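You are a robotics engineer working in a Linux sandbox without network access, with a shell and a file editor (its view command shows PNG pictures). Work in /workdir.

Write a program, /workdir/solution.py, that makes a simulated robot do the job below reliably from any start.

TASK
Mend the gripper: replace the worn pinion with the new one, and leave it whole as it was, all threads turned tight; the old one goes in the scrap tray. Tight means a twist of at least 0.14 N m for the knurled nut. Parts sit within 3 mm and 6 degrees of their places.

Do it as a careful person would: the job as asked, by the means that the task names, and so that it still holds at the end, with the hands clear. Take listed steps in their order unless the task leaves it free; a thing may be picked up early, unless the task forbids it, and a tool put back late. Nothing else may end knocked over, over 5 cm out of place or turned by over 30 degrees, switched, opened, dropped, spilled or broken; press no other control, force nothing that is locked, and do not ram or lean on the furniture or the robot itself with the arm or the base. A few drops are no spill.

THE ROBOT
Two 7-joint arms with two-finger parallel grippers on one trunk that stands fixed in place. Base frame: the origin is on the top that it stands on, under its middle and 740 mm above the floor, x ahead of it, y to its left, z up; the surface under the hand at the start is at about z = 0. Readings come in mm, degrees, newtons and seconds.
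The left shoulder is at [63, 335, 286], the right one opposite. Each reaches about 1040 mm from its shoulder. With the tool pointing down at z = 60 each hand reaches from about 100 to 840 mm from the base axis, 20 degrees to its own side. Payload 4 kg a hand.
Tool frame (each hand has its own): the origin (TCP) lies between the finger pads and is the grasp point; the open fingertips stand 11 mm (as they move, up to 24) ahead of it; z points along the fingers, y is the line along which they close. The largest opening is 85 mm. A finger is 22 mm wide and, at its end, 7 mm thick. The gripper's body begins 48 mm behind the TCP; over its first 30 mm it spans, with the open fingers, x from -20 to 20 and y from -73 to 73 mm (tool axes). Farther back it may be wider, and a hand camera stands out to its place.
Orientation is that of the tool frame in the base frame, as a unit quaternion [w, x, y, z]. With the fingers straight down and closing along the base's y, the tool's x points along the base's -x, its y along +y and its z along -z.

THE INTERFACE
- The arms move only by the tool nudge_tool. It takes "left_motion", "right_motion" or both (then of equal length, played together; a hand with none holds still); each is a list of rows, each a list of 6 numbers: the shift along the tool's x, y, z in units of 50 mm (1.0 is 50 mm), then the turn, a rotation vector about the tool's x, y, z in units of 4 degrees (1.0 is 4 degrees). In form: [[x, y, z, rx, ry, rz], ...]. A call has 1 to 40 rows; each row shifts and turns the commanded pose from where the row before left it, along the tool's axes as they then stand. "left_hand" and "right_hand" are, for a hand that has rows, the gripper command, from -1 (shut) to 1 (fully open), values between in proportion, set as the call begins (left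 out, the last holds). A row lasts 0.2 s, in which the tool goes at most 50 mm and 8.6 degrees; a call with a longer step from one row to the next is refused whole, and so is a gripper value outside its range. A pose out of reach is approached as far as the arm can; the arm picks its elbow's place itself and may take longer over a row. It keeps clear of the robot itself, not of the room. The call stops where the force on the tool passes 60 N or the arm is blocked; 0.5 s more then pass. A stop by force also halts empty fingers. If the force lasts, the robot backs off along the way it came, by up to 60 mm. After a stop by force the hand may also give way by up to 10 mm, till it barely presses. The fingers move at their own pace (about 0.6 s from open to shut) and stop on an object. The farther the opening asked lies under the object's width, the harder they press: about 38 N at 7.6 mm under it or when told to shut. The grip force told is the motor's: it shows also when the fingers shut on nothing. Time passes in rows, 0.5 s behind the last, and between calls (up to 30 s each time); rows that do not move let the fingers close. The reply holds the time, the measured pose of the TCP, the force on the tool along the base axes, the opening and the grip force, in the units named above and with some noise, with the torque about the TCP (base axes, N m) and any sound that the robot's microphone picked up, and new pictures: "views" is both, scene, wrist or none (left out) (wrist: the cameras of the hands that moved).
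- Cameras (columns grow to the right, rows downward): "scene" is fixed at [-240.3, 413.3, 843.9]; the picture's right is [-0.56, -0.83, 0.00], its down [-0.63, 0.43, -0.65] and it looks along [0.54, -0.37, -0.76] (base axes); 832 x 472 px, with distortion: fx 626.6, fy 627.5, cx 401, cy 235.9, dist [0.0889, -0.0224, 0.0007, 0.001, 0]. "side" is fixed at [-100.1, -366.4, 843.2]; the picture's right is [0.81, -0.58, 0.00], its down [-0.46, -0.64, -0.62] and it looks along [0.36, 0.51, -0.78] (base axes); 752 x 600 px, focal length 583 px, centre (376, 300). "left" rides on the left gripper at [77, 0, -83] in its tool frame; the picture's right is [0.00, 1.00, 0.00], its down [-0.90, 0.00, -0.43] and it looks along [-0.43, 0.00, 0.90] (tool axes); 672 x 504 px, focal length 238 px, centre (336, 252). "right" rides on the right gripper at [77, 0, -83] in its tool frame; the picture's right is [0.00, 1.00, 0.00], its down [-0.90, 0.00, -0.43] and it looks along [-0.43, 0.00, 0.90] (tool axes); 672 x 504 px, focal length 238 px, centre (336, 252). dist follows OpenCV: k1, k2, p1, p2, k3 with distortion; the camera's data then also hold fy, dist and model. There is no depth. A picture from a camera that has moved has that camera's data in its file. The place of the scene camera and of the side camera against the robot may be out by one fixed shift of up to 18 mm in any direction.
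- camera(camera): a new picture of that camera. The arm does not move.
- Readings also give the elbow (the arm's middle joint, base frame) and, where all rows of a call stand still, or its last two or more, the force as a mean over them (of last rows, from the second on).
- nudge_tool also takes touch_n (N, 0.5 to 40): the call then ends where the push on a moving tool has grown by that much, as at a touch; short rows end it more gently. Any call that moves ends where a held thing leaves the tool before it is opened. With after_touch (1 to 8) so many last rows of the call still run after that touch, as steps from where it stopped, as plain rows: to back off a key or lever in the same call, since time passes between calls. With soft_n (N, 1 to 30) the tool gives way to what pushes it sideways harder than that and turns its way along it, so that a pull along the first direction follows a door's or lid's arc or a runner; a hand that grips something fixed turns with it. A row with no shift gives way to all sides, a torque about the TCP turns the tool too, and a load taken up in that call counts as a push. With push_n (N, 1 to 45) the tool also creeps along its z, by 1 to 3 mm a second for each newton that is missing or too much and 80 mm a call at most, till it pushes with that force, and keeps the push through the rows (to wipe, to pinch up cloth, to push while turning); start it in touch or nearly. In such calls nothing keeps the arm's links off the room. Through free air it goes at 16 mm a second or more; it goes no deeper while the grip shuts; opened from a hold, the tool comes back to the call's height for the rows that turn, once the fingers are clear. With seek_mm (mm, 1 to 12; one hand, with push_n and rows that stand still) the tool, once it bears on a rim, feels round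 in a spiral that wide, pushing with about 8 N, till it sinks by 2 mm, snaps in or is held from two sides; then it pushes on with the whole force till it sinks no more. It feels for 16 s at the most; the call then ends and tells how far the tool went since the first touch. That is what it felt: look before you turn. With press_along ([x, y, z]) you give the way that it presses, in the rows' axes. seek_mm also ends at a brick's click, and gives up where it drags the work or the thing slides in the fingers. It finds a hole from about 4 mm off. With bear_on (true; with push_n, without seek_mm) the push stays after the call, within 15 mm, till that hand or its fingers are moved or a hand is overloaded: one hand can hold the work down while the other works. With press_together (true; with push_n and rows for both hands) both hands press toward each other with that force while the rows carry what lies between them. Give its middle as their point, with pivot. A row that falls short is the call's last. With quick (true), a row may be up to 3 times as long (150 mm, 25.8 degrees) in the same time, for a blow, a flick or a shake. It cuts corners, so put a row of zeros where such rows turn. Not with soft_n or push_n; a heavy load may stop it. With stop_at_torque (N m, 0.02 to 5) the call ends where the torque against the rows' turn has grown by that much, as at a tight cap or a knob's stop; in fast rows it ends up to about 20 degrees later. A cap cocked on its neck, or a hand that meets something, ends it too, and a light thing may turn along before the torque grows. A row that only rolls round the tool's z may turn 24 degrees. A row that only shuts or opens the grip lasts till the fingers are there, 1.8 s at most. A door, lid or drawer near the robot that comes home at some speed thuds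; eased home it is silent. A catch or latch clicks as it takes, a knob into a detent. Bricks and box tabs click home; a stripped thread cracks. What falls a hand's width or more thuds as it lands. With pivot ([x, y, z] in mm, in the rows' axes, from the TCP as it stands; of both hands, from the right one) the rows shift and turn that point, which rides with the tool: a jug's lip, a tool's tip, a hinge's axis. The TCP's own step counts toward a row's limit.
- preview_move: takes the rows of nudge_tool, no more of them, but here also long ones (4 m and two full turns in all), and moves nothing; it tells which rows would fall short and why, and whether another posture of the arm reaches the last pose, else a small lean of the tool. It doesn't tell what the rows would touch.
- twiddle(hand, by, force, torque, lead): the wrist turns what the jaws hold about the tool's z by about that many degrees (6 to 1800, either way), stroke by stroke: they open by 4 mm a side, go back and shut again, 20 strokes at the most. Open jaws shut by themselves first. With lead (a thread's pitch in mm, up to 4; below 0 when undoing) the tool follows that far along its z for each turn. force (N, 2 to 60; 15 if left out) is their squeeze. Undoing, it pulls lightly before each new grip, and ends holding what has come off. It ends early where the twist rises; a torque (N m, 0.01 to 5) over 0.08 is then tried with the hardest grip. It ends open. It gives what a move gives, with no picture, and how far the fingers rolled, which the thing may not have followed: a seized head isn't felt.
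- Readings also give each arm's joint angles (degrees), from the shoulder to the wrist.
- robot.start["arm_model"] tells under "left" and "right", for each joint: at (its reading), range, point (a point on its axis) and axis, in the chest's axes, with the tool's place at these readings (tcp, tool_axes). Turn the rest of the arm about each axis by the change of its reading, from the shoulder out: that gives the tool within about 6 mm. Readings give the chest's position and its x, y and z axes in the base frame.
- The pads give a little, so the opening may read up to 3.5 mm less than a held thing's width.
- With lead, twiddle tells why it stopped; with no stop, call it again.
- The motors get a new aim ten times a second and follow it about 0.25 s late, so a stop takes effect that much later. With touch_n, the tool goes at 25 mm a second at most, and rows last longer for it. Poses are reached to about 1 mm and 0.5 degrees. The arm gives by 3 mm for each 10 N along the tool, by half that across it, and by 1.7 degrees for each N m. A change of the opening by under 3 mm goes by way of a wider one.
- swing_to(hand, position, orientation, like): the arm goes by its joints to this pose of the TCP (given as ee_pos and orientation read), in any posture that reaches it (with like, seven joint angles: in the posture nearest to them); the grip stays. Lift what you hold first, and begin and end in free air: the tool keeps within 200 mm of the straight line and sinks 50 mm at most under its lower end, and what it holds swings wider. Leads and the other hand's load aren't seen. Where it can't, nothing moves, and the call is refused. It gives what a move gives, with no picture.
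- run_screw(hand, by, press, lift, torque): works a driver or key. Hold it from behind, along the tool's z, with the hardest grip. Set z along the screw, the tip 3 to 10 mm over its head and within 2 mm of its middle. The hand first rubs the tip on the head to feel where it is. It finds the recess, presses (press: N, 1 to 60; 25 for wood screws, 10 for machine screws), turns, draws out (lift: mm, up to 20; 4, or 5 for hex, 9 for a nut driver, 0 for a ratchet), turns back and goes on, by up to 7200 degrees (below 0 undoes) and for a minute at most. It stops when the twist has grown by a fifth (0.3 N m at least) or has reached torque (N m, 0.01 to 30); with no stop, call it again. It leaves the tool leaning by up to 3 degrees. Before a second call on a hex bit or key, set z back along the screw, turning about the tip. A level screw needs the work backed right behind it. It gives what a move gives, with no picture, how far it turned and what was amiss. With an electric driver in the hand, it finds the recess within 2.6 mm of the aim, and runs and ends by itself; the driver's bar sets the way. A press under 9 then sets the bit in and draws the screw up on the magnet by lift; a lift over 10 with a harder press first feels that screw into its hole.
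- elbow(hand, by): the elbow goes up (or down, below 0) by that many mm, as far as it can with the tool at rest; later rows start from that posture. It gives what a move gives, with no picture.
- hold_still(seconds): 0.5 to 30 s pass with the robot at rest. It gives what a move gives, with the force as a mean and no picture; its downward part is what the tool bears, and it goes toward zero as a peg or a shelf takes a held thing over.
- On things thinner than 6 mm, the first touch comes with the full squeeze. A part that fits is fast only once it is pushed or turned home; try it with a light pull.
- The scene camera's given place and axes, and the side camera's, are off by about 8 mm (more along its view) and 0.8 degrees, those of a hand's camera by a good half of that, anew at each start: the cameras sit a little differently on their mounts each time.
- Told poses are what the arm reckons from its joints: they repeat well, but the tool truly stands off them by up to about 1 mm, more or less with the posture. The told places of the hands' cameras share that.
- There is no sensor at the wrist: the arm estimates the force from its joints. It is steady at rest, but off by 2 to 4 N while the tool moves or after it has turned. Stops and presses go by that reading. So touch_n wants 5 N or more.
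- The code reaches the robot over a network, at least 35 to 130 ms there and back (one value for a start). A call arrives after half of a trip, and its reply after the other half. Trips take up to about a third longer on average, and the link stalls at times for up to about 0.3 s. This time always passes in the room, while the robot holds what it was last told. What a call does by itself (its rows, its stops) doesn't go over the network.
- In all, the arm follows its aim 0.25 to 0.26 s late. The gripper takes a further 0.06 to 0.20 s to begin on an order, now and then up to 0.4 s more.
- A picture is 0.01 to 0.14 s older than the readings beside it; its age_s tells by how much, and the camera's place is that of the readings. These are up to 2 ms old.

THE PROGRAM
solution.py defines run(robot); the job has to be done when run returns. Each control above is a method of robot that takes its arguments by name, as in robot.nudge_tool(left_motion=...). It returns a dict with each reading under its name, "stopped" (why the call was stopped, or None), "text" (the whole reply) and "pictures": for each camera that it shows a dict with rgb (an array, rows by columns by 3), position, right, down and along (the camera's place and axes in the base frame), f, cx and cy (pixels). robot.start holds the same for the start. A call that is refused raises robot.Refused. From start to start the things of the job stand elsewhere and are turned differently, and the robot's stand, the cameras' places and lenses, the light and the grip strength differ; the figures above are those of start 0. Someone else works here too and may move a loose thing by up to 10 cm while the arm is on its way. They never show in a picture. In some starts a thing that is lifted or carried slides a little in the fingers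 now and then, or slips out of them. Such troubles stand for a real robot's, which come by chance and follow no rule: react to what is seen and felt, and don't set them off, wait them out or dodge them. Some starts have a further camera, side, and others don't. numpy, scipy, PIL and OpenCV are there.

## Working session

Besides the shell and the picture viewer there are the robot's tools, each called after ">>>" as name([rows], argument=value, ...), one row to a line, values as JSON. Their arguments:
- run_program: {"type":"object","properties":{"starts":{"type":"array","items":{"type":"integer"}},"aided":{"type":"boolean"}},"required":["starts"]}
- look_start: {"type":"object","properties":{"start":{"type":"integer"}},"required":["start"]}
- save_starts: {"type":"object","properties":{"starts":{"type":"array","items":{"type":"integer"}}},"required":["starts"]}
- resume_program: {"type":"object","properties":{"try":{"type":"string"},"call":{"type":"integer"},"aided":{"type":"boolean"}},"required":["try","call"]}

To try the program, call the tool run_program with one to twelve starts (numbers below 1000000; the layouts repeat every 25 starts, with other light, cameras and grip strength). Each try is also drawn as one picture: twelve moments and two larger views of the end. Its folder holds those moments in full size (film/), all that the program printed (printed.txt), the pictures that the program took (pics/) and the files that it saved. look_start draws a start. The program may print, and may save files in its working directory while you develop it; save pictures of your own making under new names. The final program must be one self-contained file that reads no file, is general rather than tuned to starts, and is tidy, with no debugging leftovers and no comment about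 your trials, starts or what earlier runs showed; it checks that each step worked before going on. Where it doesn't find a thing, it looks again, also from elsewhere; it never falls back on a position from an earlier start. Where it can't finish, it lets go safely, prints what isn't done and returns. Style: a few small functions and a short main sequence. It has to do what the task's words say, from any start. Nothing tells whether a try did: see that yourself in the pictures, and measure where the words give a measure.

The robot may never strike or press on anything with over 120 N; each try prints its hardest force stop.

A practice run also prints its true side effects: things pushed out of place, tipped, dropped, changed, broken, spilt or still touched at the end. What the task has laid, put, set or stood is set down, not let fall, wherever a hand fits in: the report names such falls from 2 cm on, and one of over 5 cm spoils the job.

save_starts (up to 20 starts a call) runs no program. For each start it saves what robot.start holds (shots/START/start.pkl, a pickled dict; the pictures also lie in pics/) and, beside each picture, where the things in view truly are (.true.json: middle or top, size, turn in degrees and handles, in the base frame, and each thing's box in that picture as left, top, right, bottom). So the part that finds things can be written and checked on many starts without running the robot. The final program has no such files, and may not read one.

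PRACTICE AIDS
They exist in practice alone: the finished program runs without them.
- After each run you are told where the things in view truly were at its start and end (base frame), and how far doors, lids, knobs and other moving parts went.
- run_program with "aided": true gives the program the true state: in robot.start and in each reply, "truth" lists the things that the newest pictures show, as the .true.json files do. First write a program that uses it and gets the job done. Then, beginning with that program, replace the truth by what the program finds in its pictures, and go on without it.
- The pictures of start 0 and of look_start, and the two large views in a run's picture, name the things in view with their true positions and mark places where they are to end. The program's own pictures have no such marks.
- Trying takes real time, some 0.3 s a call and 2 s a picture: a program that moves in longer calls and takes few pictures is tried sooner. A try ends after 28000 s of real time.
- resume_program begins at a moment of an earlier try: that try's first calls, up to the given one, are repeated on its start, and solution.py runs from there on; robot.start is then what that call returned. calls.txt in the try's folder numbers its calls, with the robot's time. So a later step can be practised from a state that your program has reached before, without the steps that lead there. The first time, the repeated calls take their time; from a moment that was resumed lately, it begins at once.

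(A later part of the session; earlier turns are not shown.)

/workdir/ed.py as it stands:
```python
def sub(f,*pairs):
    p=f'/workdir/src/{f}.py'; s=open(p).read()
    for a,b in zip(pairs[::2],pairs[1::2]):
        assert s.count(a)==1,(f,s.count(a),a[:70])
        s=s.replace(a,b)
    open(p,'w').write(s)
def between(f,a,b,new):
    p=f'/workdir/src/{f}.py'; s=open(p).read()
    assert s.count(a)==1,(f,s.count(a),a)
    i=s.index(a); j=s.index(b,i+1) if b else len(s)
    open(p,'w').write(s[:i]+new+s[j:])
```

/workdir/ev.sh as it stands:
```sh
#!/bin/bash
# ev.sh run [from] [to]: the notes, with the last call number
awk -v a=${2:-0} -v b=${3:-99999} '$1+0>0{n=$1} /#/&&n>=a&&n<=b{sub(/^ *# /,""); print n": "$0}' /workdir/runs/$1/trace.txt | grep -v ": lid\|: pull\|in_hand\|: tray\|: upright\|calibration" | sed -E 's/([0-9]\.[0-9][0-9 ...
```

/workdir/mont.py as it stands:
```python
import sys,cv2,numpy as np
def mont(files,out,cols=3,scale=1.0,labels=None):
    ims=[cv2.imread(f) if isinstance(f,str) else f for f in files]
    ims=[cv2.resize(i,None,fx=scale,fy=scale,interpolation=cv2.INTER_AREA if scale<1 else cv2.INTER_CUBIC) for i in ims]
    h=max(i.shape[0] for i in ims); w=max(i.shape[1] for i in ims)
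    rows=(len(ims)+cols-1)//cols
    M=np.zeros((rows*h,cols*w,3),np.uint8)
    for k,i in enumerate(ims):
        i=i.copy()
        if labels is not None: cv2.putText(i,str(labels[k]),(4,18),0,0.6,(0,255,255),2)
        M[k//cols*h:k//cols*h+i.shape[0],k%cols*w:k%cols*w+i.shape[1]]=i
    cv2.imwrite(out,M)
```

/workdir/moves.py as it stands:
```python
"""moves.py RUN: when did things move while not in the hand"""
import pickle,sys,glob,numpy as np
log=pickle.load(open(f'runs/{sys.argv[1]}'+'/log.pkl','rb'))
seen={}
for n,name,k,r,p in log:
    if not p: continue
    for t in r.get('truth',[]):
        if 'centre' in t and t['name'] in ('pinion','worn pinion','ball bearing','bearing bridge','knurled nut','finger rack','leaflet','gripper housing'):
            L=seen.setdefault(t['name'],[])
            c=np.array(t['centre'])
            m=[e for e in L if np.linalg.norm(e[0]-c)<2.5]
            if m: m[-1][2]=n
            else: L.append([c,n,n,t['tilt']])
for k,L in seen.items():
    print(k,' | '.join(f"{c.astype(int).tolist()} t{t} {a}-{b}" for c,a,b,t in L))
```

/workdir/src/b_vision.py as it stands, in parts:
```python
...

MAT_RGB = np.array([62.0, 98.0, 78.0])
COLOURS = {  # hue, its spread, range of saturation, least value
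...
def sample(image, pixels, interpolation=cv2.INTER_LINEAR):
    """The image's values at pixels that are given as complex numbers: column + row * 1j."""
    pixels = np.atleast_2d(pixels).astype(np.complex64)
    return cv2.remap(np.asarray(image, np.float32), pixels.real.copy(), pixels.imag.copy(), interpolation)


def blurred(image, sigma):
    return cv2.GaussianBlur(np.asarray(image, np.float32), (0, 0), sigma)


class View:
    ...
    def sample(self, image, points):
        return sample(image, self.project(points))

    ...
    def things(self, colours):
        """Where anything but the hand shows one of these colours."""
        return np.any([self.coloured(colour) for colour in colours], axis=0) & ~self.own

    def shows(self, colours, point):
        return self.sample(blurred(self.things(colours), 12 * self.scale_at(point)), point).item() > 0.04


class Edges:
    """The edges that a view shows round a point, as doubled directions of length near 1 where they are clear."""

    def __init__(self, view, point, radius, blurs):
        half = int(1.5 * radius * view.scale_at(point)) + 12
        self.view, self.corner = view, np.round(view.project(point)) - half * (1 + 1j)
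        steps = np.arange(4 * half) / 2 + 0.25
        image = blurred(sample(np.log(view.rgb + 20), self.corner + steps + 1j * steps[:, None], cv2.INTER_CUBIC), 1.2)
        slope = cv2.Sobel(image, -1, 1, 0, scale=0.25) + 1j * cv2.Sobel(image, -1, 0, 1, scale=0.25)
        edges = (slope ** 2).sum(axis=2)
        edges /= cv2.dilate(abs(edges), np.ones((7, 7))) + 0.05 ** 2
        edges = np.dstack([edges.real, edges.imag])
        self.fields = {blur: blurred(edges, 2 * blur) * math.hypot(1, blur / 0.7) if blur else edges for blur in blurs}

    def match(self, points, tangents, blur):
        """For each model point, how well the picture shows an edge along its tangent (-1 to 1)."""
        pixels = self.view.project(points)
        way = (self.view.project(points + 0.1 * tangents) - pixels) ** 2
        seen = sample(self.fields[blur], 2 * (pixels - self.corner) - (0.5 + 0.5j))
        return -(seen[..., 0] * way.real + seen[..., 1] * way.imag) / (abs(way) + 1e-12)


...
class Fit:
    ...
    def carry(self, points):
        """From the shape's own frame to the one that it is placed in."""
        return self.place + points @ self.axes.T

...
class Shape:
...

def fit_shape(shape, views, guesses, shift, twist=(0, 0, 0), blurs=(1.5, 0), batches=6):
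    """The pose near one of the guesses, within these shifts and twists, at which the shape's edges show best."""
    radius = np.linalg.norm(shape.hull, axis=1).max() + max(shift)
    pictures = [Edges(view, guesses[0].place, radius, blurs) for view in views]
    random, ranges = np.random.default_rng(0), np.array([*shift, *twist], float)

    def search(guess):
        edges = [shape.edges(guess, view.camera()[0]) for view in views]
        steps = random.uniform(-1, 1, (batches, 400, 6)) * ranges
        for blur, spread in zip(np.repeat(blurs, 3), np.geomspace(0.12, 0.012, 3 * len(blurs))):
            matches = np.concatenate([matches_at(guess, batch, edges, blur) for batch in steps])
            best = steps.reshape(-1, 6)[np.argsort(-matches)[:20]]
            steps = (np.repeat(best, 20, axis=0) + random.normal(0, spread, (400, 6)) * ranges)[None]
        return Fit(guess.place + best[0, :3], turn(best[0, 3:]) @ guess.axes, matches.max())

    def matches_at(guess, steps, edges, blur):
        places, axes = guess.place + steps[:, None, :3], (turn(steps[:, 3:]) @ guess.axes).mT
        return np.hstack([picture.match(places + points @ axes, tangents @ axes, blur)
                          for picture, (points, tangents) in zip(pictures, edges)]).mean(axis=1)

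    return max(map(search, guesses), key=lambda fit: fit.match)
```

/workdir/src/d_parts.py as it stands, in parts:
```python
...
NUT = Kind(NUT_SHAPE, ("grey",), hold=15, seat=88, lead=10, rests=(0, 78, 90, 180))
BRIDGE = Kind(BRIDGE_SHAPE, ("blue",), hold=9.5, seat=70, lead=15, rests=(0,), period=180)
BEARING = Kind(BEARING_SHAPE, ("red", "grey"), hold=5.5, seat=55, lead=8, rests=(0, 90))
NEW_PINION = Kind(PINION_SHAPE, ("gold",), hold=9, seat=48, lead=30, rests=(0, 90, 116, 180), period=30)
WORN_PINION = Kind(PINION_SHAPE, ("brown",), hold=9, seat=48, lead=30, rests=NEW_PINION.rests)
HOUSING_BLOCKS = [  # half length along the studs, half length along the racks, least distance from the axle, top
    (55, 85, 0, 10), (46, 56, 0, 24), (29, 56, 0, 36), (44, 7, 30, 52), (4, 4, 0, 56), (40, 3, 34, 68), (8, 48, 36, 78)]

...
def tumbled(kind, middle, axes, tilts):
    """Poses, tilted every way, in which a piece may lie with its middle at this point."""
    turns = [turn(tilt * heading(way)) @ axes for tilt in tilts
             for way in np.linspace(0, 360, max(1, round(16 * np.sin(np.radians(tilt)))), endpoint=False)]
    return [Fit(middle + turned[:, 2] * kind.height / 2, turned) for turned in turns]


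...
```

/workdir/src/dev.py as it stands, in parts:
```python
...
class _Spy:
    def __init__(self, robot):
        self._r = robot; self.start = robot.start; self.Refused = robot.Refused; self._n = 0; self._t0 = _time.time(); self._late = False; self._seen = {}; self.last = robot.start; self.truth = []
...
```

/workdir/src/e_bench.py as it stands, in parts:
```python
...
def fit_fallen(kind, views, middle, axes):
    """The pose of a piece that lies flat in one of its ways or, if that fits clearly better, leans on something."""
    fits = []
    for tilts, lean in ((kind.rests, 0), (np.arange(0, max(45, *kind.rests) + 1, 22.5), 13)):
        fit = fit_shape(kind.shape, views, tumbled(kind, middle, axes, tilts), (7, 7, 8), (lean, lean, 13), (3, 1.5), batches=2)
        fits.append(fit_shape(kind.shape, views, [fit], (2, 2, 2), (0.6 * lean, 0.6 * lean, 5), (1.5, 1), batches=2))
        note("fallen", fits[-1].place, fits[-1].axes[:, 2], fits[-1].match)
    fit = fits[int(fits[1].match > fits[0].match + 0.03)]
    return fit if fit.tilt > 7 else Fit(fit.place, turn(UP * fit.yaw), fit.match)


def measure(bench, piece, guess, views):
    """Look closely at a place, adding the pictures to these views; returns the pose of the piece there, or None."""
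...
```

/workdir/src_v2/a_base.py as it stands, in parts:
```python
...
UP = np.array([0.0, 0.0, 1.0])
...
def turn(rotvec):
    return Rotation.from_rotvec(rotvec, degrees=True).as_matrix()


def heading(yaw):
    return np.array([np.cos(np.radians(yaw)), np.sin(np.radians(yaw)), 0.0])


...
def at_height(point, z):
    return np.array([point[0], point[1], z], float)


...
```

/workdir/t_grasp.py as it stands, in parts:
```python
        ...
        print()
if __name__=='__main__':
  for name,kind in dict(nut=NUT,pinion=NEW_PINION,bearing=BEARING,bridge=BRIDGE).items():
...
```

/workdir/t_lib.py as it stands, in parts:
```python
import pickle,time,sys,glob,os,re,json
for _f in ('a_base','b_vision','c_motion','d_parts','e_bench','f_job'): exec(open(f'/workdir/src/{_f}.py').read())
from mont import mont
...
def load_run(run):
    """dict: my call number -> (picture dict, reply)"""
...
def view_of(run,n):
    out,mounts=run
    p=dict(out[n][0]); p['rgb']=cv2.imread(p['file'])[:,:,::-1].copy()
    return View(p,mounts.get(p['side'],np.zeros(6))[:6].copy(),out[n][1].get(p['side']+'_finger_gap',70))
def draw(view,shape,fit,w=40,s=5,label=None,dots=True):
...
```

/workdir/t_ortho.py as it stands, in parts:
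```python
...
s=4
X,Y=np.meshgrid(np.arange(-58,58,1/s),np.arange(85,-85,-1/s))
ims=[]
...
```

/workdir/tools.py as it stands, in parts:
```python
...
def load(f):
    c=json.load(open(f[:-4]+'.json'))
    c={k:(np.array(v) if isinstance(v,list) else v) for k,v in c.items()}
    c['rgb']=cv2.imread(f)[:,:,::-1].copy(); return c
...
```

View /workdir/v/m.png

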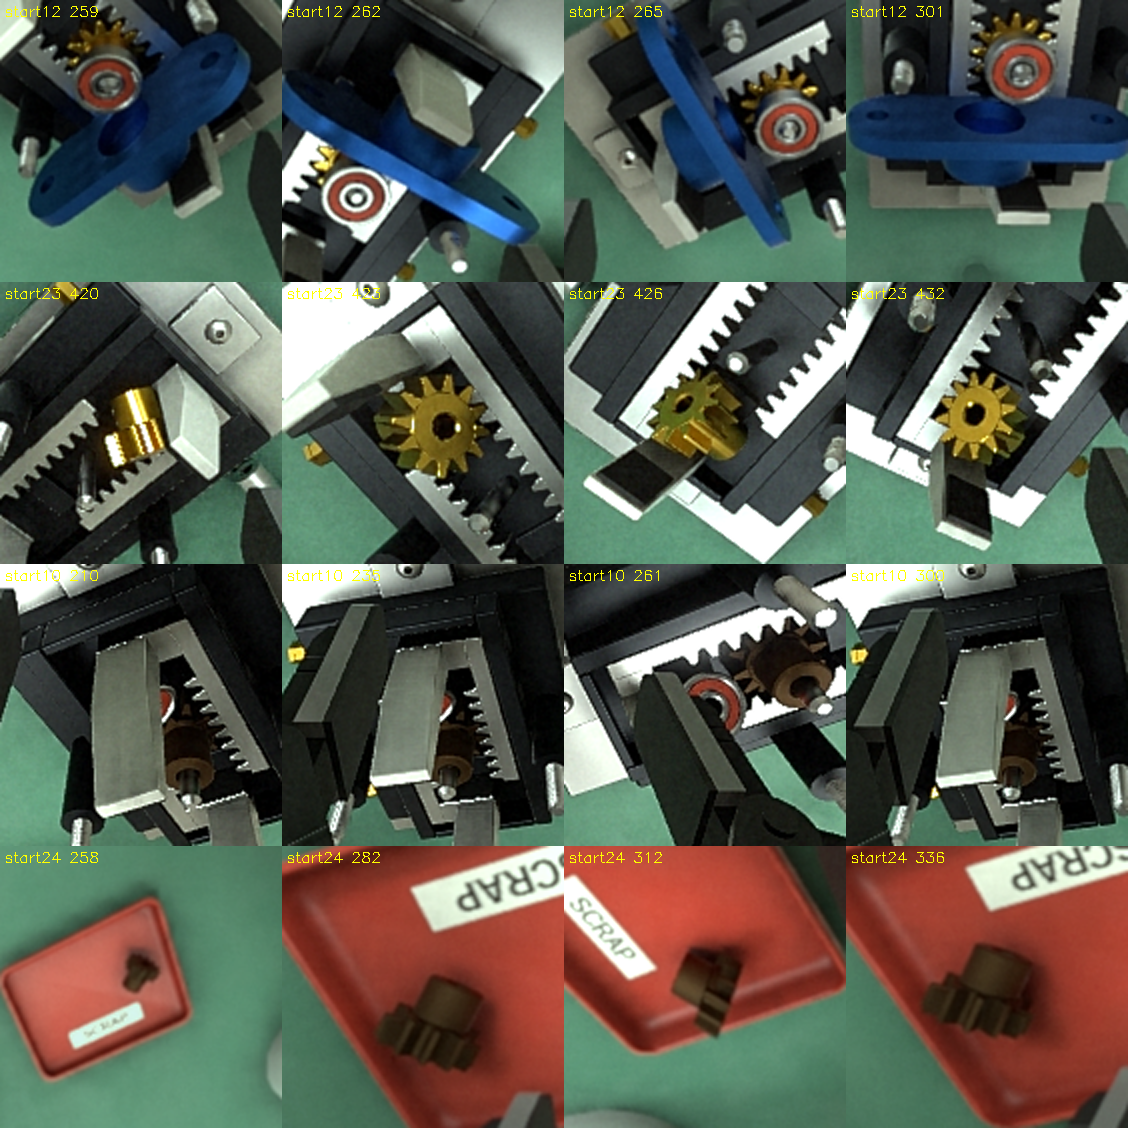

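```bash
cd /workdir && W=150 ./ev.sh 020_start22 90 910 | grep -v "blob\|guess\|fallen\|seen_at" | sed 's/locate //' | awk '{ if ($0 ~ /TRUE/) {sub(/\[[^]]*\] /,"")} print }' | head -90
```

```text
108: INJECT first nut [168.02,66.16,138.8] [14.46,3.05,138.8]
110: MISHAP first nut dropped on purpose
119: first nut [189.33,69.92,86.27] 166.49 0.0 0.43 TRUE [190.0,70.0,73.0] yaw -71.0 tilt 0
126: first nut [179.06,521.71,30.0] 48.68 0.0 None TRUE [190.0,70.0,73.0] yaw -71.0 tilt 0
135: first nut [103.93,52.85,30.0] 108.41 0.0 None TRUE [170.0,65.0,85.0] yaw -81.0 tilt 0
150: first nut [-59.02,226.98,30.0] -38.77 0.0 None TRUE [170.0,65.0,85.0] yaw -81.0 tilt 0
170: first nut [147.1,19.06,30.0] -7.49 0.0 None TRUE [170.0,65.0,85.0] yaw -81.0 tilt 0
185: first nut [119.16,23.04,30.0] -69.59 0.0 None TRUE [170.0,65.0,85.0] yaw -81.0 tilt 0
197: first nut [167.47,-173.17,2.99] -123.55 116.62 0.3 TRUE [170.0,65.0,85.0] yaw -81.0 tilt 0
245: INJECT second nut [200.61,70.88,117.7] [46.8,-3.15,117.7]
247: MISHAP second nut dropped on purpose
259: second nut [213.1,84.56,30.0] -166.97 0.0 None TRUE [260.0,110.0,11.0] yaw 2.0 tilt 90
268: second nut [259.78,94.88,9.04] -179.54 90.0 0.37 TRUE [260.0,110.0,11.0] yaw 2.0 tilt 90
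278: set_down bridge [336.0,-120.0,0.0] -0.6
291: set_down bearing [230.0,168.0,0.0] 0.4
305: INJECT worn pinion [160.64,27.86,127.06] [-5.04,-30.75,127.06]
307: MISHAP worn pinion dropped on purpose
318: worn pinion [181.85,-34.33,22.0] 4.3 0.0 None TRUE [159.0,45.0,41.0] yaw 117.0 tilt 121
330: worn pinion [150.18,44.58,22.0] -47.51 0.0 None TRUE [159.0,45.0,41.0] yaw 117.0 tilt 121
354: worn pinion [234.5,-100.44,22.0] 89.22 0.0 None TRUE [159.0,45.0,41.0] yaw 117.0 tilt 121
363: worn pinion [150.54,71.65,22.0] -56.38 0.0 None TRUE [159.0,45.0,41.0] yaw 117.0 tilt 121
381: worn pinion [428.57,-69.02,22.0] -70.97 0.0 None TRUE [159.0,45.0,41.0] yaw 117.0 tilt 121
393: worn pinion [243.53,-174.26,22.0] 83.91 0.0 None TRUE [159.0,45.0,41.0] yaw 117.0 tilt 121
401: worn pinion [428.57,-69.02,22.0] -70.97 0.0 None TRUE [159.0,45.0,41.0] yaw 117.0 tilt 121
412: worn pinion [148.28,48.82,36.22] -114.26 116.0 0.2 TRUE [159.0,45.0,41.0] yaw 117.0 tilt 121
423: set_down worn pinion [254.0,-52.0,0.0] -2.75
436: worn pinion [241.83,-46.23,13.43] -119.93 90.0 0.32 TRUE [253.0,-52.0,14.0] yaw 59.0 tilt 90
446: worn pinion [241.22,-46.37,12.47] -120.39 90.0 0.33 TRUE [253.0,-52.0,14.0] yaw 59.0 tilt 90
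482: MISHAP worn pinion it slipped out of the fingers
494: worn pinion [256.07,32.65,22.0] -174.97 0.0 None TRUE [252.0,-13.0,12.0] yaw 136.0 tilt 116
504: worn pinion [247.84,-2.95,6.45] 1.83 116.0 0.34 TRUE [252.0,-13.0,12.0] yaw 136.0 tilt 116
514: set_down worn pinion [254.0,-52.0,0.0] -0.12
528: worn pinion [251.73,-39.34,12.62] 14.39 90.0 0.29 TRUE [256.0,-51.0,14.0] yaw -166.0 tilt 90
539: worn pinion [251.96,-39.33,12.74] 14.12 90.0 0.32 TRUE [256.0,-51.0,14.0] yaw -166.0 tilt 90
574: set_down worn pinion [74.0,174.0,0.0] 1.07
585: worn pinion [74.75,175.31,22.25] 111.88 0.0 0.6 TRUE [76.0,176.0,11.0] yaw 15.0 tilt 0
595: set_down worn pinion [215.57,-158.29,4.0] -0.03
598: in_tray [np.float32(0.0),np.float32(0.86)]
605: new pinion [131.17,204.74,22.44] -12.39 0.0 0.56 TRUE [133.0,205.0,11.0] yaw -153.0 tilt 0
605: PHASE -10
618: slide_on new pinion [155.32,58.39,61.9,-100.92,0.0,0.0] 29.6
633: bearing [230.05,167.17,7.41] 14.73 0.0 0.42 TRUE [231.0,167.0,4.0] yaw -68.0 tilt 0
645: slide_on bearing [155.31,58.34,72.7,-100.92,0.0,0.0] 6.7
656: bridge [335.68,-119.65,17.71] -30.23 0.0 0.58 TRUE [336.0,-121.0,9.0] yaw -120.0 tilt 0
668: slide_on bridge [155.37,58.68,83.1,-100.92,0.0,0.0] 3.9
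678: bridge [154.31,57.11,69.71] 19.41 0.0 0.44 TRUE [155.0,58.0,61.0] yaw -71.0 tilt 0
687: first nut [167.47,-173.17,2.99] -123.55 116.62 None TRUE [260.0,110.0,11.0] yaw 2.0 tilt 90
696: first nut [164.04,-154.1,30.0] 90.15 0.0 None TRUE [260.0,110.0,11.0] yaw 2.0 tilt 90
707: first nut [269.28,149.4,14.53] 106.47 78.0 0.29 TRUE [282.0,159.0,10.0] yaw 124.0 tilt 79
712: MISHAP first nut the fingers did not close on it
725: first nut [259.34,97.14,11.93] 111.18 77.91 0.34 TRUE [260.0,112.0,10.0] yaw 7.0 tilt 78
735: first nut [272.0,150.41,12.91] 67.85 78.0 0.34 TRUE [288.0,153.0,10.0] yaw 103.0 tilt 78
746: set_down first nut [254.0,-52.0,0.0] 0.49
756: first nut [254.76,-48.3,29.93] 93.29 0.0 0.51 TRUE [256.0,-49.0,15.0] yaw 179.0 tilt 0
767: slide_on first nut [120.29,45.87,101.2,-99.1,0.0,0.0] 3.2
816: first nut [120.36,45.26,87.49] 19.08 0.0 0.55 TRUE [121.0,46.0,73.0] yaw 170.0 tilt 0
827: second nut [261.58,97.25,10.29] -179.77 78.0 0.36 TRUE [260.0,112.0,10.0] yaw 7.0 tilt 78
840: set_down second nut [250.0,110.0,0.0] 2.52
850: second nut [250.65,114.47,29.81] 158.15 0.0 0.54 TRUE [252.0,114.0,15.0] yaw 15.0 tilt 0
862: slide_on second nut [190.25,70.43,101.3,-108.0,0.0,0.0] 3.3
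```

```bash
cd /workdir && W=150 ./ev.sh 020_start7 160 400 | grep -v "blob\|guess\|fallen\|seen_at" | sed 's/locate //' | awk '{ if ($0 ~ /TRUE/) {sub(/\[[^]]*\] /,"")} print }' | head -40; python moves.py 020_start7 | grep "rack\|bridge"
```

```text
163: INJECT bridge [184.62,-49.79,121.8] [13.27,-25.53,121.8]
165: MISHAP bridge dropped on purpose
173: bridge [229.04,-89.97,18.0] 12.02 0.0 None TRUE [195.0,-43.0,55.0] yaw -86.0 tilt 59
182: bridge [182.3,-37.79,59.59] 21.61 57.45 0.47 TRUE [185.0,-44.0,55.0] yaw -67.0 tilt 57
191: bridge [182.22,-38.41,57.38] 22.1 57.38 0.39 TRUE [185.0,-44.0,55.0] yaw -67.0 tilt 57
195: MISHAP bridge the fingers met something on their way down
206: bridge [182.8,-37.48,59.63] 21.13 58.03 0.47 TRUE [186.0,-44.0,55.0] yaw -68.0 tilt 57
215: bridge [182.43,-37.35,56.51] 20.27 57.6 0.38 TRUE [186.0,-44.0,55.0] yaw -68.0 tilt 57
219: MISHAP bridge the fingers met something on their way down
230: bridge [186.36,-43.74,51.3] 24.57 27.72 0.39 TRUE [188.0,-44.0,51.0] yaw -68.0 tilt 24
239: bridge [186.56,-40.93,57.28] 21.39 27.73 0.52 TRUE [188.0,-44.0,51.0] yaw -68.0 tilt 24
243: MISHAP bridge the fingers met something on their way down
254: bridge [186.25,-44.07,51.08] 24.21 25.76 0.36 TRUE [188.0,-44.0,51.0] yaw -68.0 tilt 24
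263: bridge [188.36,-44.02,56.86] 21.08 15.52 0.43 TRUE [188.0,-44.0,51.0] yaw -68.0 tilt 24
267: MISHAP bridge the fingers met something on their way down
278: bridge [186.35,-42.68,55.47] 22.52 22.86 0.42 TRUE [188.0,-44.0,51.0] yaw -68.0 tilt 24
287: bridge [186.61,-47.99,41.03] 29.07 33.07 0.33 TRUE [188.0,-44.0,51.0] yaw -68.0 tilt 24
287: MISHAP bridge the hands cannot get at it
298: bridge [186.85,-45.15,51.45] 23.7 20.86 0.35 TRUE [188.0,-44.0,51.0] yaw -68.0 tilt 24
307: bridge [187.0,-44.67,53.79] 22.85 18.39 0.39 TRUE [188.0,-44.0,51.0] yaw -68.0 tilt 24
317: set_down bridge [296.0,-148.0,0.0] 0.59
325: MISHAP bearing the fingers did not close on it
336: bearing [180.15,-16.94,42.1] -26.52 85.77 0.35 TRUE [157.0,-3.0,38.0] yaw 34.0 tilt 154
345: bearing [180.15,-16.94,42.1] -26.52 85.77 None TRUE [157.0,-3.0,38.0] yaw 34.0 tilt 154
351: bearing [279.32,17.35,7.0] 2.1 0.0 None TRUE [157.0,-3.0,38.0] yaw 34.0 tilt 154
360: bearing [190.16,82.9,7.15] 111.47 75.31 0.41 TRUE [157.0,-3.0,38.0] yaw 34.0 tilt 154
364: MISHAP bearing the fingers met something on their way down
372: bearing [190.16,82.9,7.15] 111.47 75.31 None TRUE [157.0,-3.0,38.0] yaw 34.0 tilt 154
381: bearing [225.49,-93.2,21.96] 117.73 74.04 0.27 TRUE [157.0,-3.0,38.0] yaw 34.0 tilt 154
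390: bearing [191.9,-99.29,6.06] 121.86 61.63 0.38 TRUE [157.0,-3.0,38.0] yaw 34.0 tilt 154
390: MISHAP bearing the hands cannot get at it
finger rack [160, -43, 52] t0 7-173 | [163, -20, 52] t0 7-215 | [162, -46, 53] t1 176-307 | [163, -16, 52] t0 224-514 | [277, -146, 26] t0 320-514
bearing bridge [162, -32, 61] t0 7-155 | [195, -43, 55] t59 170-173 | [185, -44, 55] t57 176-215 | [188, -44, 51] t24 224-307 | [296, -147, 16] t9 320-514
```

```bash
cd /workdir && sed -i 's/np.arange(-58,58,1\/s),np.arange(85,-85,-1\/s)/np.arange(-58,58,1\/s),np.arange(85,20,-1\/s)/' t_ortho.py && python t_ortho.py 2 4 6 10 14 18 2>&1 | grep -v Warn
```

```text
17
```

View /workdir/v/m.png

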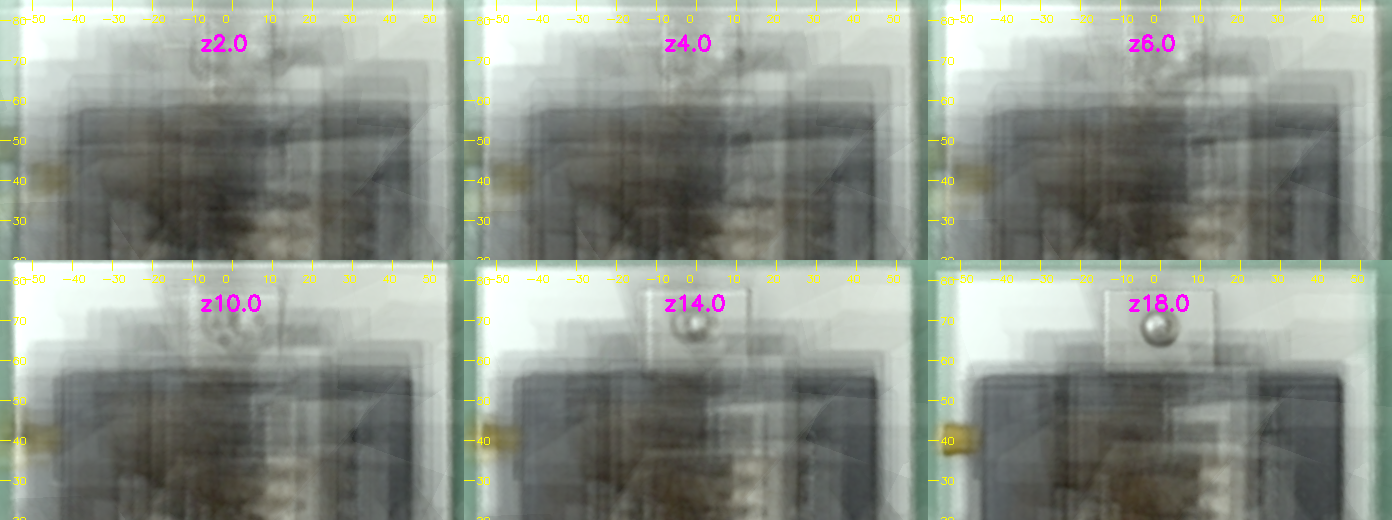

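```bash
cd /workdir && python - <<'E'
from ed import *
sub('d_parts','    (55, 85, 0, 10), (46, 56, 0, 24), (29, 56, 0, 36), (44, 7, 30, 52), (4, 4, 0, 56), (40, 3, 34, 68), (8, 48, 36, 78)]',
'''    (54, 84, 0, 8), (14, 78, 0, 20), (46, 56, 0, 24), (29, 56, 0, 36),  # foot plate, clamps, body, racks
    (44, 7, 30, 52), (4, 4, 0, 56), (40, 3, 34, 68), (8, 48, 36, 78)]  # posts, axle, studs, jaws''',
'rests=(0,), period=180','rests=(0, 90, 101), period=180',
'''    turns = [turn(tilt * heading(way)) @ axes for tilt in tilts
             for way in np.linspace(0, 360, max(1, round(16 * np.sin(np.radians(tilt)))), endpoint=False)]''',
'''    turns = [axes @ turn(tilt * heading(way)) for tilt in tilts
             for way in np.linspace(0, 360, max(1, 2 * round(8 * np.sin(np.radians(tilt)))), endpoint=False)]''')
sub('b_vision','def __init__(self, view, point, radius, blurs):','def __init__(self, view, point, radius, blurs, colours):',
'''        image = blurred(sample(np.log(view.rgb + 20), self.corner + steps + 1j * steps[:, None], cv2.INTER_CUBIC), 1.2)
''','''        window = self.corner + steps + 1j * steps[:, None]
        image = blurred(sample(np.log(view.rgb + 20), window, cv2.INTER_CUBIC), 1.2)
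''',
'''        self.fields = {blur: blurred(edges, 2 * blur) * math.hypot(1, blur / 0.7) if blur else edges for blur in blurs}
''','''        near = np.clip(4 * blurred(sample(view.things(colours) | view.own, window), 4), 0, 1) if colours else np.ones(window.shape)
        self.fields = {blur: np.dstack([blurred(edges * near[..., None], max(2 * blur, 0.1)) * math.hypot(1, blur / 0.7), near])
                       for blur in blurs}
''',
'''/ (abs(way) + 1e-12)''','''/ (abs(way) + 1e-12) + STRAY * (seen[..., 2] - 1)''',
'blurs=(1.5, 0), batches=6):','blurs=(1.5, 0), batches=6, colours=()):',
'Edges(view, guesses[0].place, radius, blurs)','Edges(view, guesses[0].place, radius, blurs, colours)',
'MAT_RGB =','STRAY = 0.3\nMAT_RGB =')
sub('e_bench','(3, 1.5), batches=2)','(3, 1.5), 2, kind.colours)','(1.5, 1), batches=2))','(1.5, 1), 2, kind.colours))')
E
cat > t_cases.py <<'E'
"""collect the measure() calls that went on to fit_fallen"""
from t_lib import *
KINDS={'first nut':NUT,'second nut':NUT,'bridge':BRIDGE,'bearing':BEARING,'worn pinion':WORN_PINION,'new pinion':NEW_PINION}
NAMES={'first nut':'knurled nut','second nut':'knurled nut','bridge':'bearing bridge','bearing':'ball bearing','worn pinion':'worn pinion','new pinion':'pinion'}
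def collect(name):
    run=load_run(name); cams=[]; out=[]; blob=None; fallen=[]
    for l in open(f'runs/{name}/trace.txt'):
        m=re.match(r'(\d+) camer',l)
        if m: cams.append(int(m[1]))
        if '# upright' in l: k=len(cams)-2; blob=None; fallen=[]
        if '# blob' in l: m=re.search(r'(\[.*\]) (\S+)',l); blob=(eval(m[1]),float(m[2]))
        if '# fallen' in l: fallen.append(float(l.split()[-1]))
        m=re.search(r'# locate (.*?) (\[.*?\]) (\[.*?\]) (\S+)',l)
        if m and blob and fallen:
            ns=cams[k:]; ts=[t for n in ns for t in run[0][n][1].get('truth',[]) if t['name']==NAMES[m[1]] and 'centre' in t and np.linalg.norm(np.array(t['centre'])-blob[0])<32]
            out.append(dict(run=name,piece=m[1],ns=ns,guess=eval(m[2]),yaw=float(m[4]),blob=blob[0],strength=blob[1],old=fallen,true=ts[-1] if ts else None)); blob=None
    return out
if __name__=='__main__':
    cs=[c for r in sorted(os.listdir('runs')) if r[:3] in('019','020') for c in collect(r)]
    seen=[];keep=[]
    for c in cs:
        key=(c['run'],c['piece'],c['true'] and (tuple(np.round(np.array(c['true']['centre'])/8)),round(c['true']['tilt']/10)) or tuple(np.round(np.array(c['blob'])/30)))
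        if seen.count(key)<(2 if c['true'] else 1): keep.append(c)
        seen.append(key)
    pickle.dump(keep,open('cases.pkl','wb')); print(len(cs),len(keep),sum(bool(c['true']) for c in keep))
E
python t_cases.py
cat > t_fallen.py <<'E'
from t_cases import *
import t_lib
from multiprocessing import Pool
cs=pickle.load(open('cases.pkl','rb')); runs={}
def one(c):
    cv2.setNumThreads(1)
    run=runs.setdefault(c['run'],None) or load_run(c['run']); runs[c['run']]=run
    kind=KINDS[c['piece']]; views=[view_of(run,n) for n in c['ns']]
    views=[v for v in views[:-1] if v.shows(kind.colours,np.array(c['guess']))]+views[-1:]
    cal=run[1]['right']; H=Fit(at_height(cal[6:8],0),turn(UP*cal[8]))
    yaw=c['yaw'] if kind is not BRIDGE or not c['true'] else c['true']['yaw']+96
    t0=time.time(); f=fit_fallen(kind,views,np.array(c['blob']),turn(UP*yaw))
    hull=f.carry(kind.shape.hull); x,y,_=np.abs((hull-H.place)@H.axes).T; rel=np.zeros(len(hull))
    for hx,hy,inner,top in HOUSING_BLOCKS[:3]: rel[(x<hx)&(y<hy)]=top
    mid=f.carry(-UP*kind.height/2); t=c['true']
    return f"{c['run'][2:].replace('_start','/')} {c['ns'][0]} {c['piece'].split()[-1][:4]}{'w' if 'worn' in c['piece'] else ''} s{c['strength']:.2f} old{max(c['old']):.2f} new{f.match:.2f} tilt{f.tilt:.0f} gap{(hull[:,2]-rel).min():.0f} "+(f"TRUE z{t['centre'][2]:.0f} t{t['tilt']} err{np.linalg.norm(mid-t['centre']):.1f}" if t else 'false')
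if __name__=='__main__':
    sel=[c for c in cs if eval(sys.argv[1])]
    with Pool(2) as p:
        for s in p.imap(one,sel): print(s,flush=True)
E
export OMP_NUM_THREADS=1 OPENBLAS_NUM_THREADS=1; time timeout 570 python t_fallen.py "c['true']" > v/fallen_true.txt; cat v/fallen_true.txt
```

```text
Traceback (most recent call last):
  File "/workdir/t_cases.py", line 23, in <module>
    if seen.count(key)<(2 if c['true'] else 1): keep.append(c)
       ~~~~~~~~~~^^^^^
ValueError: The truth value of an array with more than one element is ambiguous. Use a.any() or a.all()
Traceback (most recent call last):
  File "/workdir/t_fallen.py", line 4, in <module>
    cs=pickle.load(open('cases.pkl','rb')); runs={}
                   ~~~~^^^^^^^^^^^^^^^^^^
FileNotFoundError: [Errno 2] No such file or directory: 'cases.pkl'

real	0m0.756s
user	0m0.664s
sys	0m0.088s
```

```bash
cd /workdir && sed -i "s/key=(c\['run'\],c\['piece'\],\(.*\))$/key=str((c['run'],c['piece'],\1))/" t_cases.py && python t_cases.py && export OMP_NUM_THREADS=1 OPENBLAS_NUM_THREADS=1 && time timeout 570 python t_fallen.py "c['true']" > v/fallen_true.txt; cat v/fallen_true.txt
```

```text
164 65 38
9/18 231 piniw s1.20 old0.22 new0.15 tilt90 gap6 TRUE z44 t89 err1.0
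9/18 265 piniw s1.07 old0.22 new0.11 tilt0 gap6 TRUE z44 t89 err9.0
0/10 122 nut s0.93 old0.34 new0.06 tilt90 gap-2 TRUE z11 t90 err2.0
0/12 259 brid s0.41 old0.17 new0.37 tilt90 gap11 TRUE z53 t91 err0.5
0/12 268 brid s0.48 old0.21 new0.33 tilt90 gap12 TRUE z53 t91 err0.5
0/21 167 brid s0.75 old0.28 new0.48 tilt23 gap-3 TRUE z18 t19 err1.8
0/21 230 pini s0.86 old0.30 new0.12 tilt116 gap-0 TRUE z12 t116 err0.7
0/21 252 pini s0.98 old0.29 new0.17 tilt90 gap-1 TRUE z14 t90 err1.5
0/21 261 pini s0.94 old0.31 new0.15 tilt90 gap-1 TRUE z14 t90 err1.3
0/21 816 pini s0.98 old0.30 new0.18 tilt90 gap-0 TRUE z14 t90 err1.0
0/21 825 pini s0.93 old0.30 new0.14 tilt0 gap-5 TRUE z14 t90 err9.4
0/22 262 nut s0.95 old0.37 new0.13 tilt90 gap-2 TRUE z11 t90 err2.1
0/22 324 piniw s1.15 old0.20 new0.07 tilt0 gap8 TRUE z41 t121 err3.4
0/22 406 piniw s1.14 old0.21 new0.08 tilt0 gap7 TRUE z41 t121 err2.9
0/22 429 piniw s0.97 old0.32 new0.15 tilt0 gap-5 TRUE z14 t90 err9.8
0/22 440 piniw s0.94 old0.33 new0.13 tilt0 gap-6 TRUE z14 t90 err11.7
0/22 498 piniw s1.02 old0.35 new0.11 tilt116 gap-1 TRUE z12 t116 err2.0
0/22 700 nut s0.77 old0.31 new0.10 tilt78 gap-2 TRUE z10 t79 err2.1
0/22 718 nut s0.67 old0.34 new0.11 tilt78 gap-1 TRUE z10 t78 err2.0
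0/22 728 nut s0.79 old0.34 new0.11 tilt78 gap-2 TRUE z10 t78 err3.1
0/22 820 nut s0.93 old0.36 new0.10 tilt78 gap-1 TRUE z10 t78 err1.5
0/23 100 nut s0.79 old0.34 new0.09 tilt78 gap-1 TRUE z10 t79 err2.0
0/23 203 brid s0.52 old0.16 new0.38 tilt94 gap11 TRUE z53 t92 err1.4
0/23 219 brid s0.64 old0.16 new0.35 tilt90 gap12 TRUE z53 t92 err0.6
0/23 286 brid s0.50 old0.14 new0.04 tilt90 gap11 TRUE z55 t47 err30.0
0/23 295 brid s0.68 old0.50 new0.45 tilt47 gap12 TRUE z55 t47 err0.6
0/23 420 pini s0.89 old0.15 new0.04 tilt0 gap5 TRUE z41 t124 err6.1
0/23 429 pini s0.93 old0.20 new0.05 tilt0 gap6 TRUE z41 t124 err6.1
0/24 184 brid s0.70 old0.41 new0.67 tilt8 gap-3 TRUE z9 t0 err1.3
0/4 236 piniw s0.94 old0.33 new0.12 tilt0 gap-9 TRUE z12 t116 err10.9
real	9m30.014s
user	0m0.463s
sys	0m0.075s
```

```bash
cd /workdir && cat > t_mask.py <<'E'
from t_cases import *
cs=pickle.load(open('cases.pkl','rb')); rows=[]
for r,n in [('020_start23',420),('020_start22',324),('019_start18',265),('020_start21',252),('020_start22',262)]:
    c=[c for c in cs if c['run']==r and c['ns'][0]==n][0]; run=load_run(r); kind=KINDS[c['piece']]; ims=[]
    for k in c['ns'][-3:]:
        v=view_of(run,k); f=Fit(np.array(c['true']['centre']),np.eye(3))
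        ims.append(draw(v,None,f,w=35,s=3,dots=False,label=k))
        v.rgb=np.dstack([v.things(kind.colours)*180.]*3).astype(np.float32); ims.append(draw(v,None,f,w=35,s=3,dots=False))
    rows.append(np.hstack(ims))
cv2.imwrite('v/m.png',np.vstack(rows))
E
python t_mask.py
```

```text
(no output)
```

View /workdir/v/m.png

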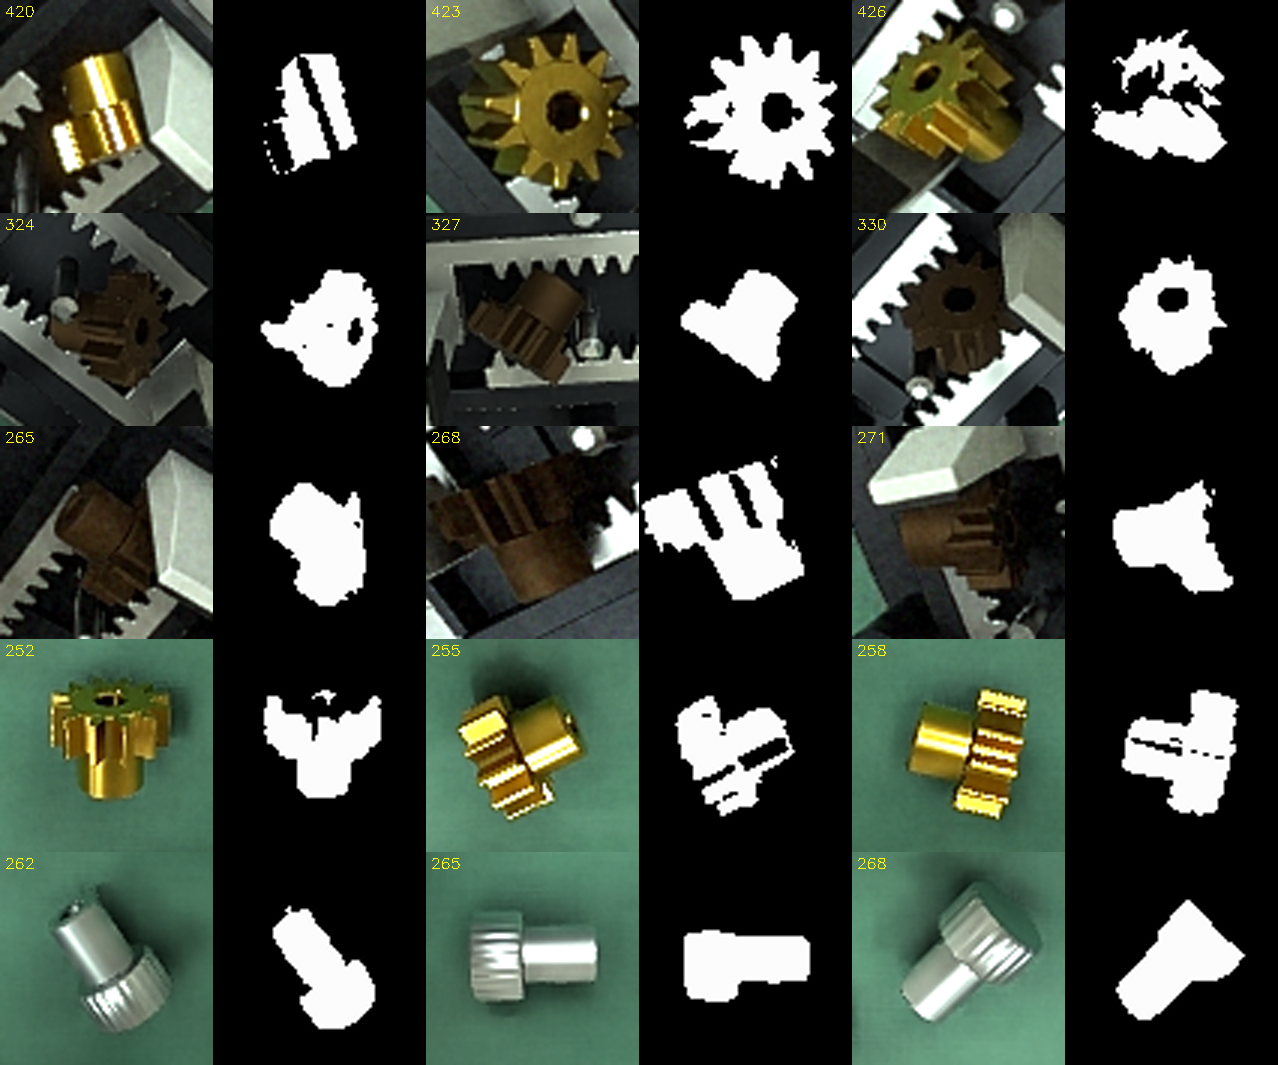

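```bash
cd /workdir; ls; wc -l src/*.py src_v2/*.py; cat build.sh; cat ed.py
```

```text
__pycache__
base.py
build.sh
cases.pkl
e1.py
e2.py
e3.py
e4.py
e5.py
e6.py
e7.py
ed.py
ev.sh
m_motion.py
mk.sh
mont.py
moves.py
pics
runs
shots
slides.py
solution.py
src
src_v1
src_v2
start0
summ.py
t_cal.py
t_cases.py
t_crop.py
t_dim.py
t_dim2.py
t_dim3.py
t_drop.py
t_fallen.py
t_fit.py
t_grasp.py
t_ground.py
t_lib.py
t_lying.py
t_mask.py
t_ortho.py
t_show.py
t_tri.py
t_tumb.py
tools.py
tr.sh
v
x_drop.py
x_inject.py
x_survey.py
x_torque.py
    57 src/a_base.py
   186 src/b_vision.py
   149 src/c_motion.py
   166 src/d_parts.py
    83 src/dev.py
   322 src/e_bench.py
   405 src/f_job.py
    57 src_v2/a_base.py
   182 src_v2/b_vision.py
   149 src_v2/c_motion.py
   158 src_v2/d_parts.py
    83 src_v2/dev.py
   313 src_v2/e_bench.py
   408 src_v2/f_job.py
  2718 total
#!/bin/bash
# build.sh [extra files]: development build
cd /workdir; cat src/a_base.py src/b_vision.py src/c_motion.py src/d_parts.py src/e_bench.py src/f_job.py src/dev.py "$@" > solution.py; python -m py_compile solution.py && wc -l solution.py
def sub(f,*pairs):
    p=f'/workdir/src/{f}.py'; s=open(p).read()
    for a,b in zip(pairs[::2],pairs[1::2]):
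        assert s.count(a)==1,(f,s.count(a),a[:70])
        s=s.replace(a,b)
    open(p,'w').write(s)
def between(f,a,b,new):
    p=f'/workdir/src/{f}.py'; s=open(p).read()
    assert s.count(a)==1,(f,s.count(a),a)
    i=s.index(a); j=s.index(b,i+1) if b else len(s)
    open(p,'w').write(s[:i]+new+s[j:])
```

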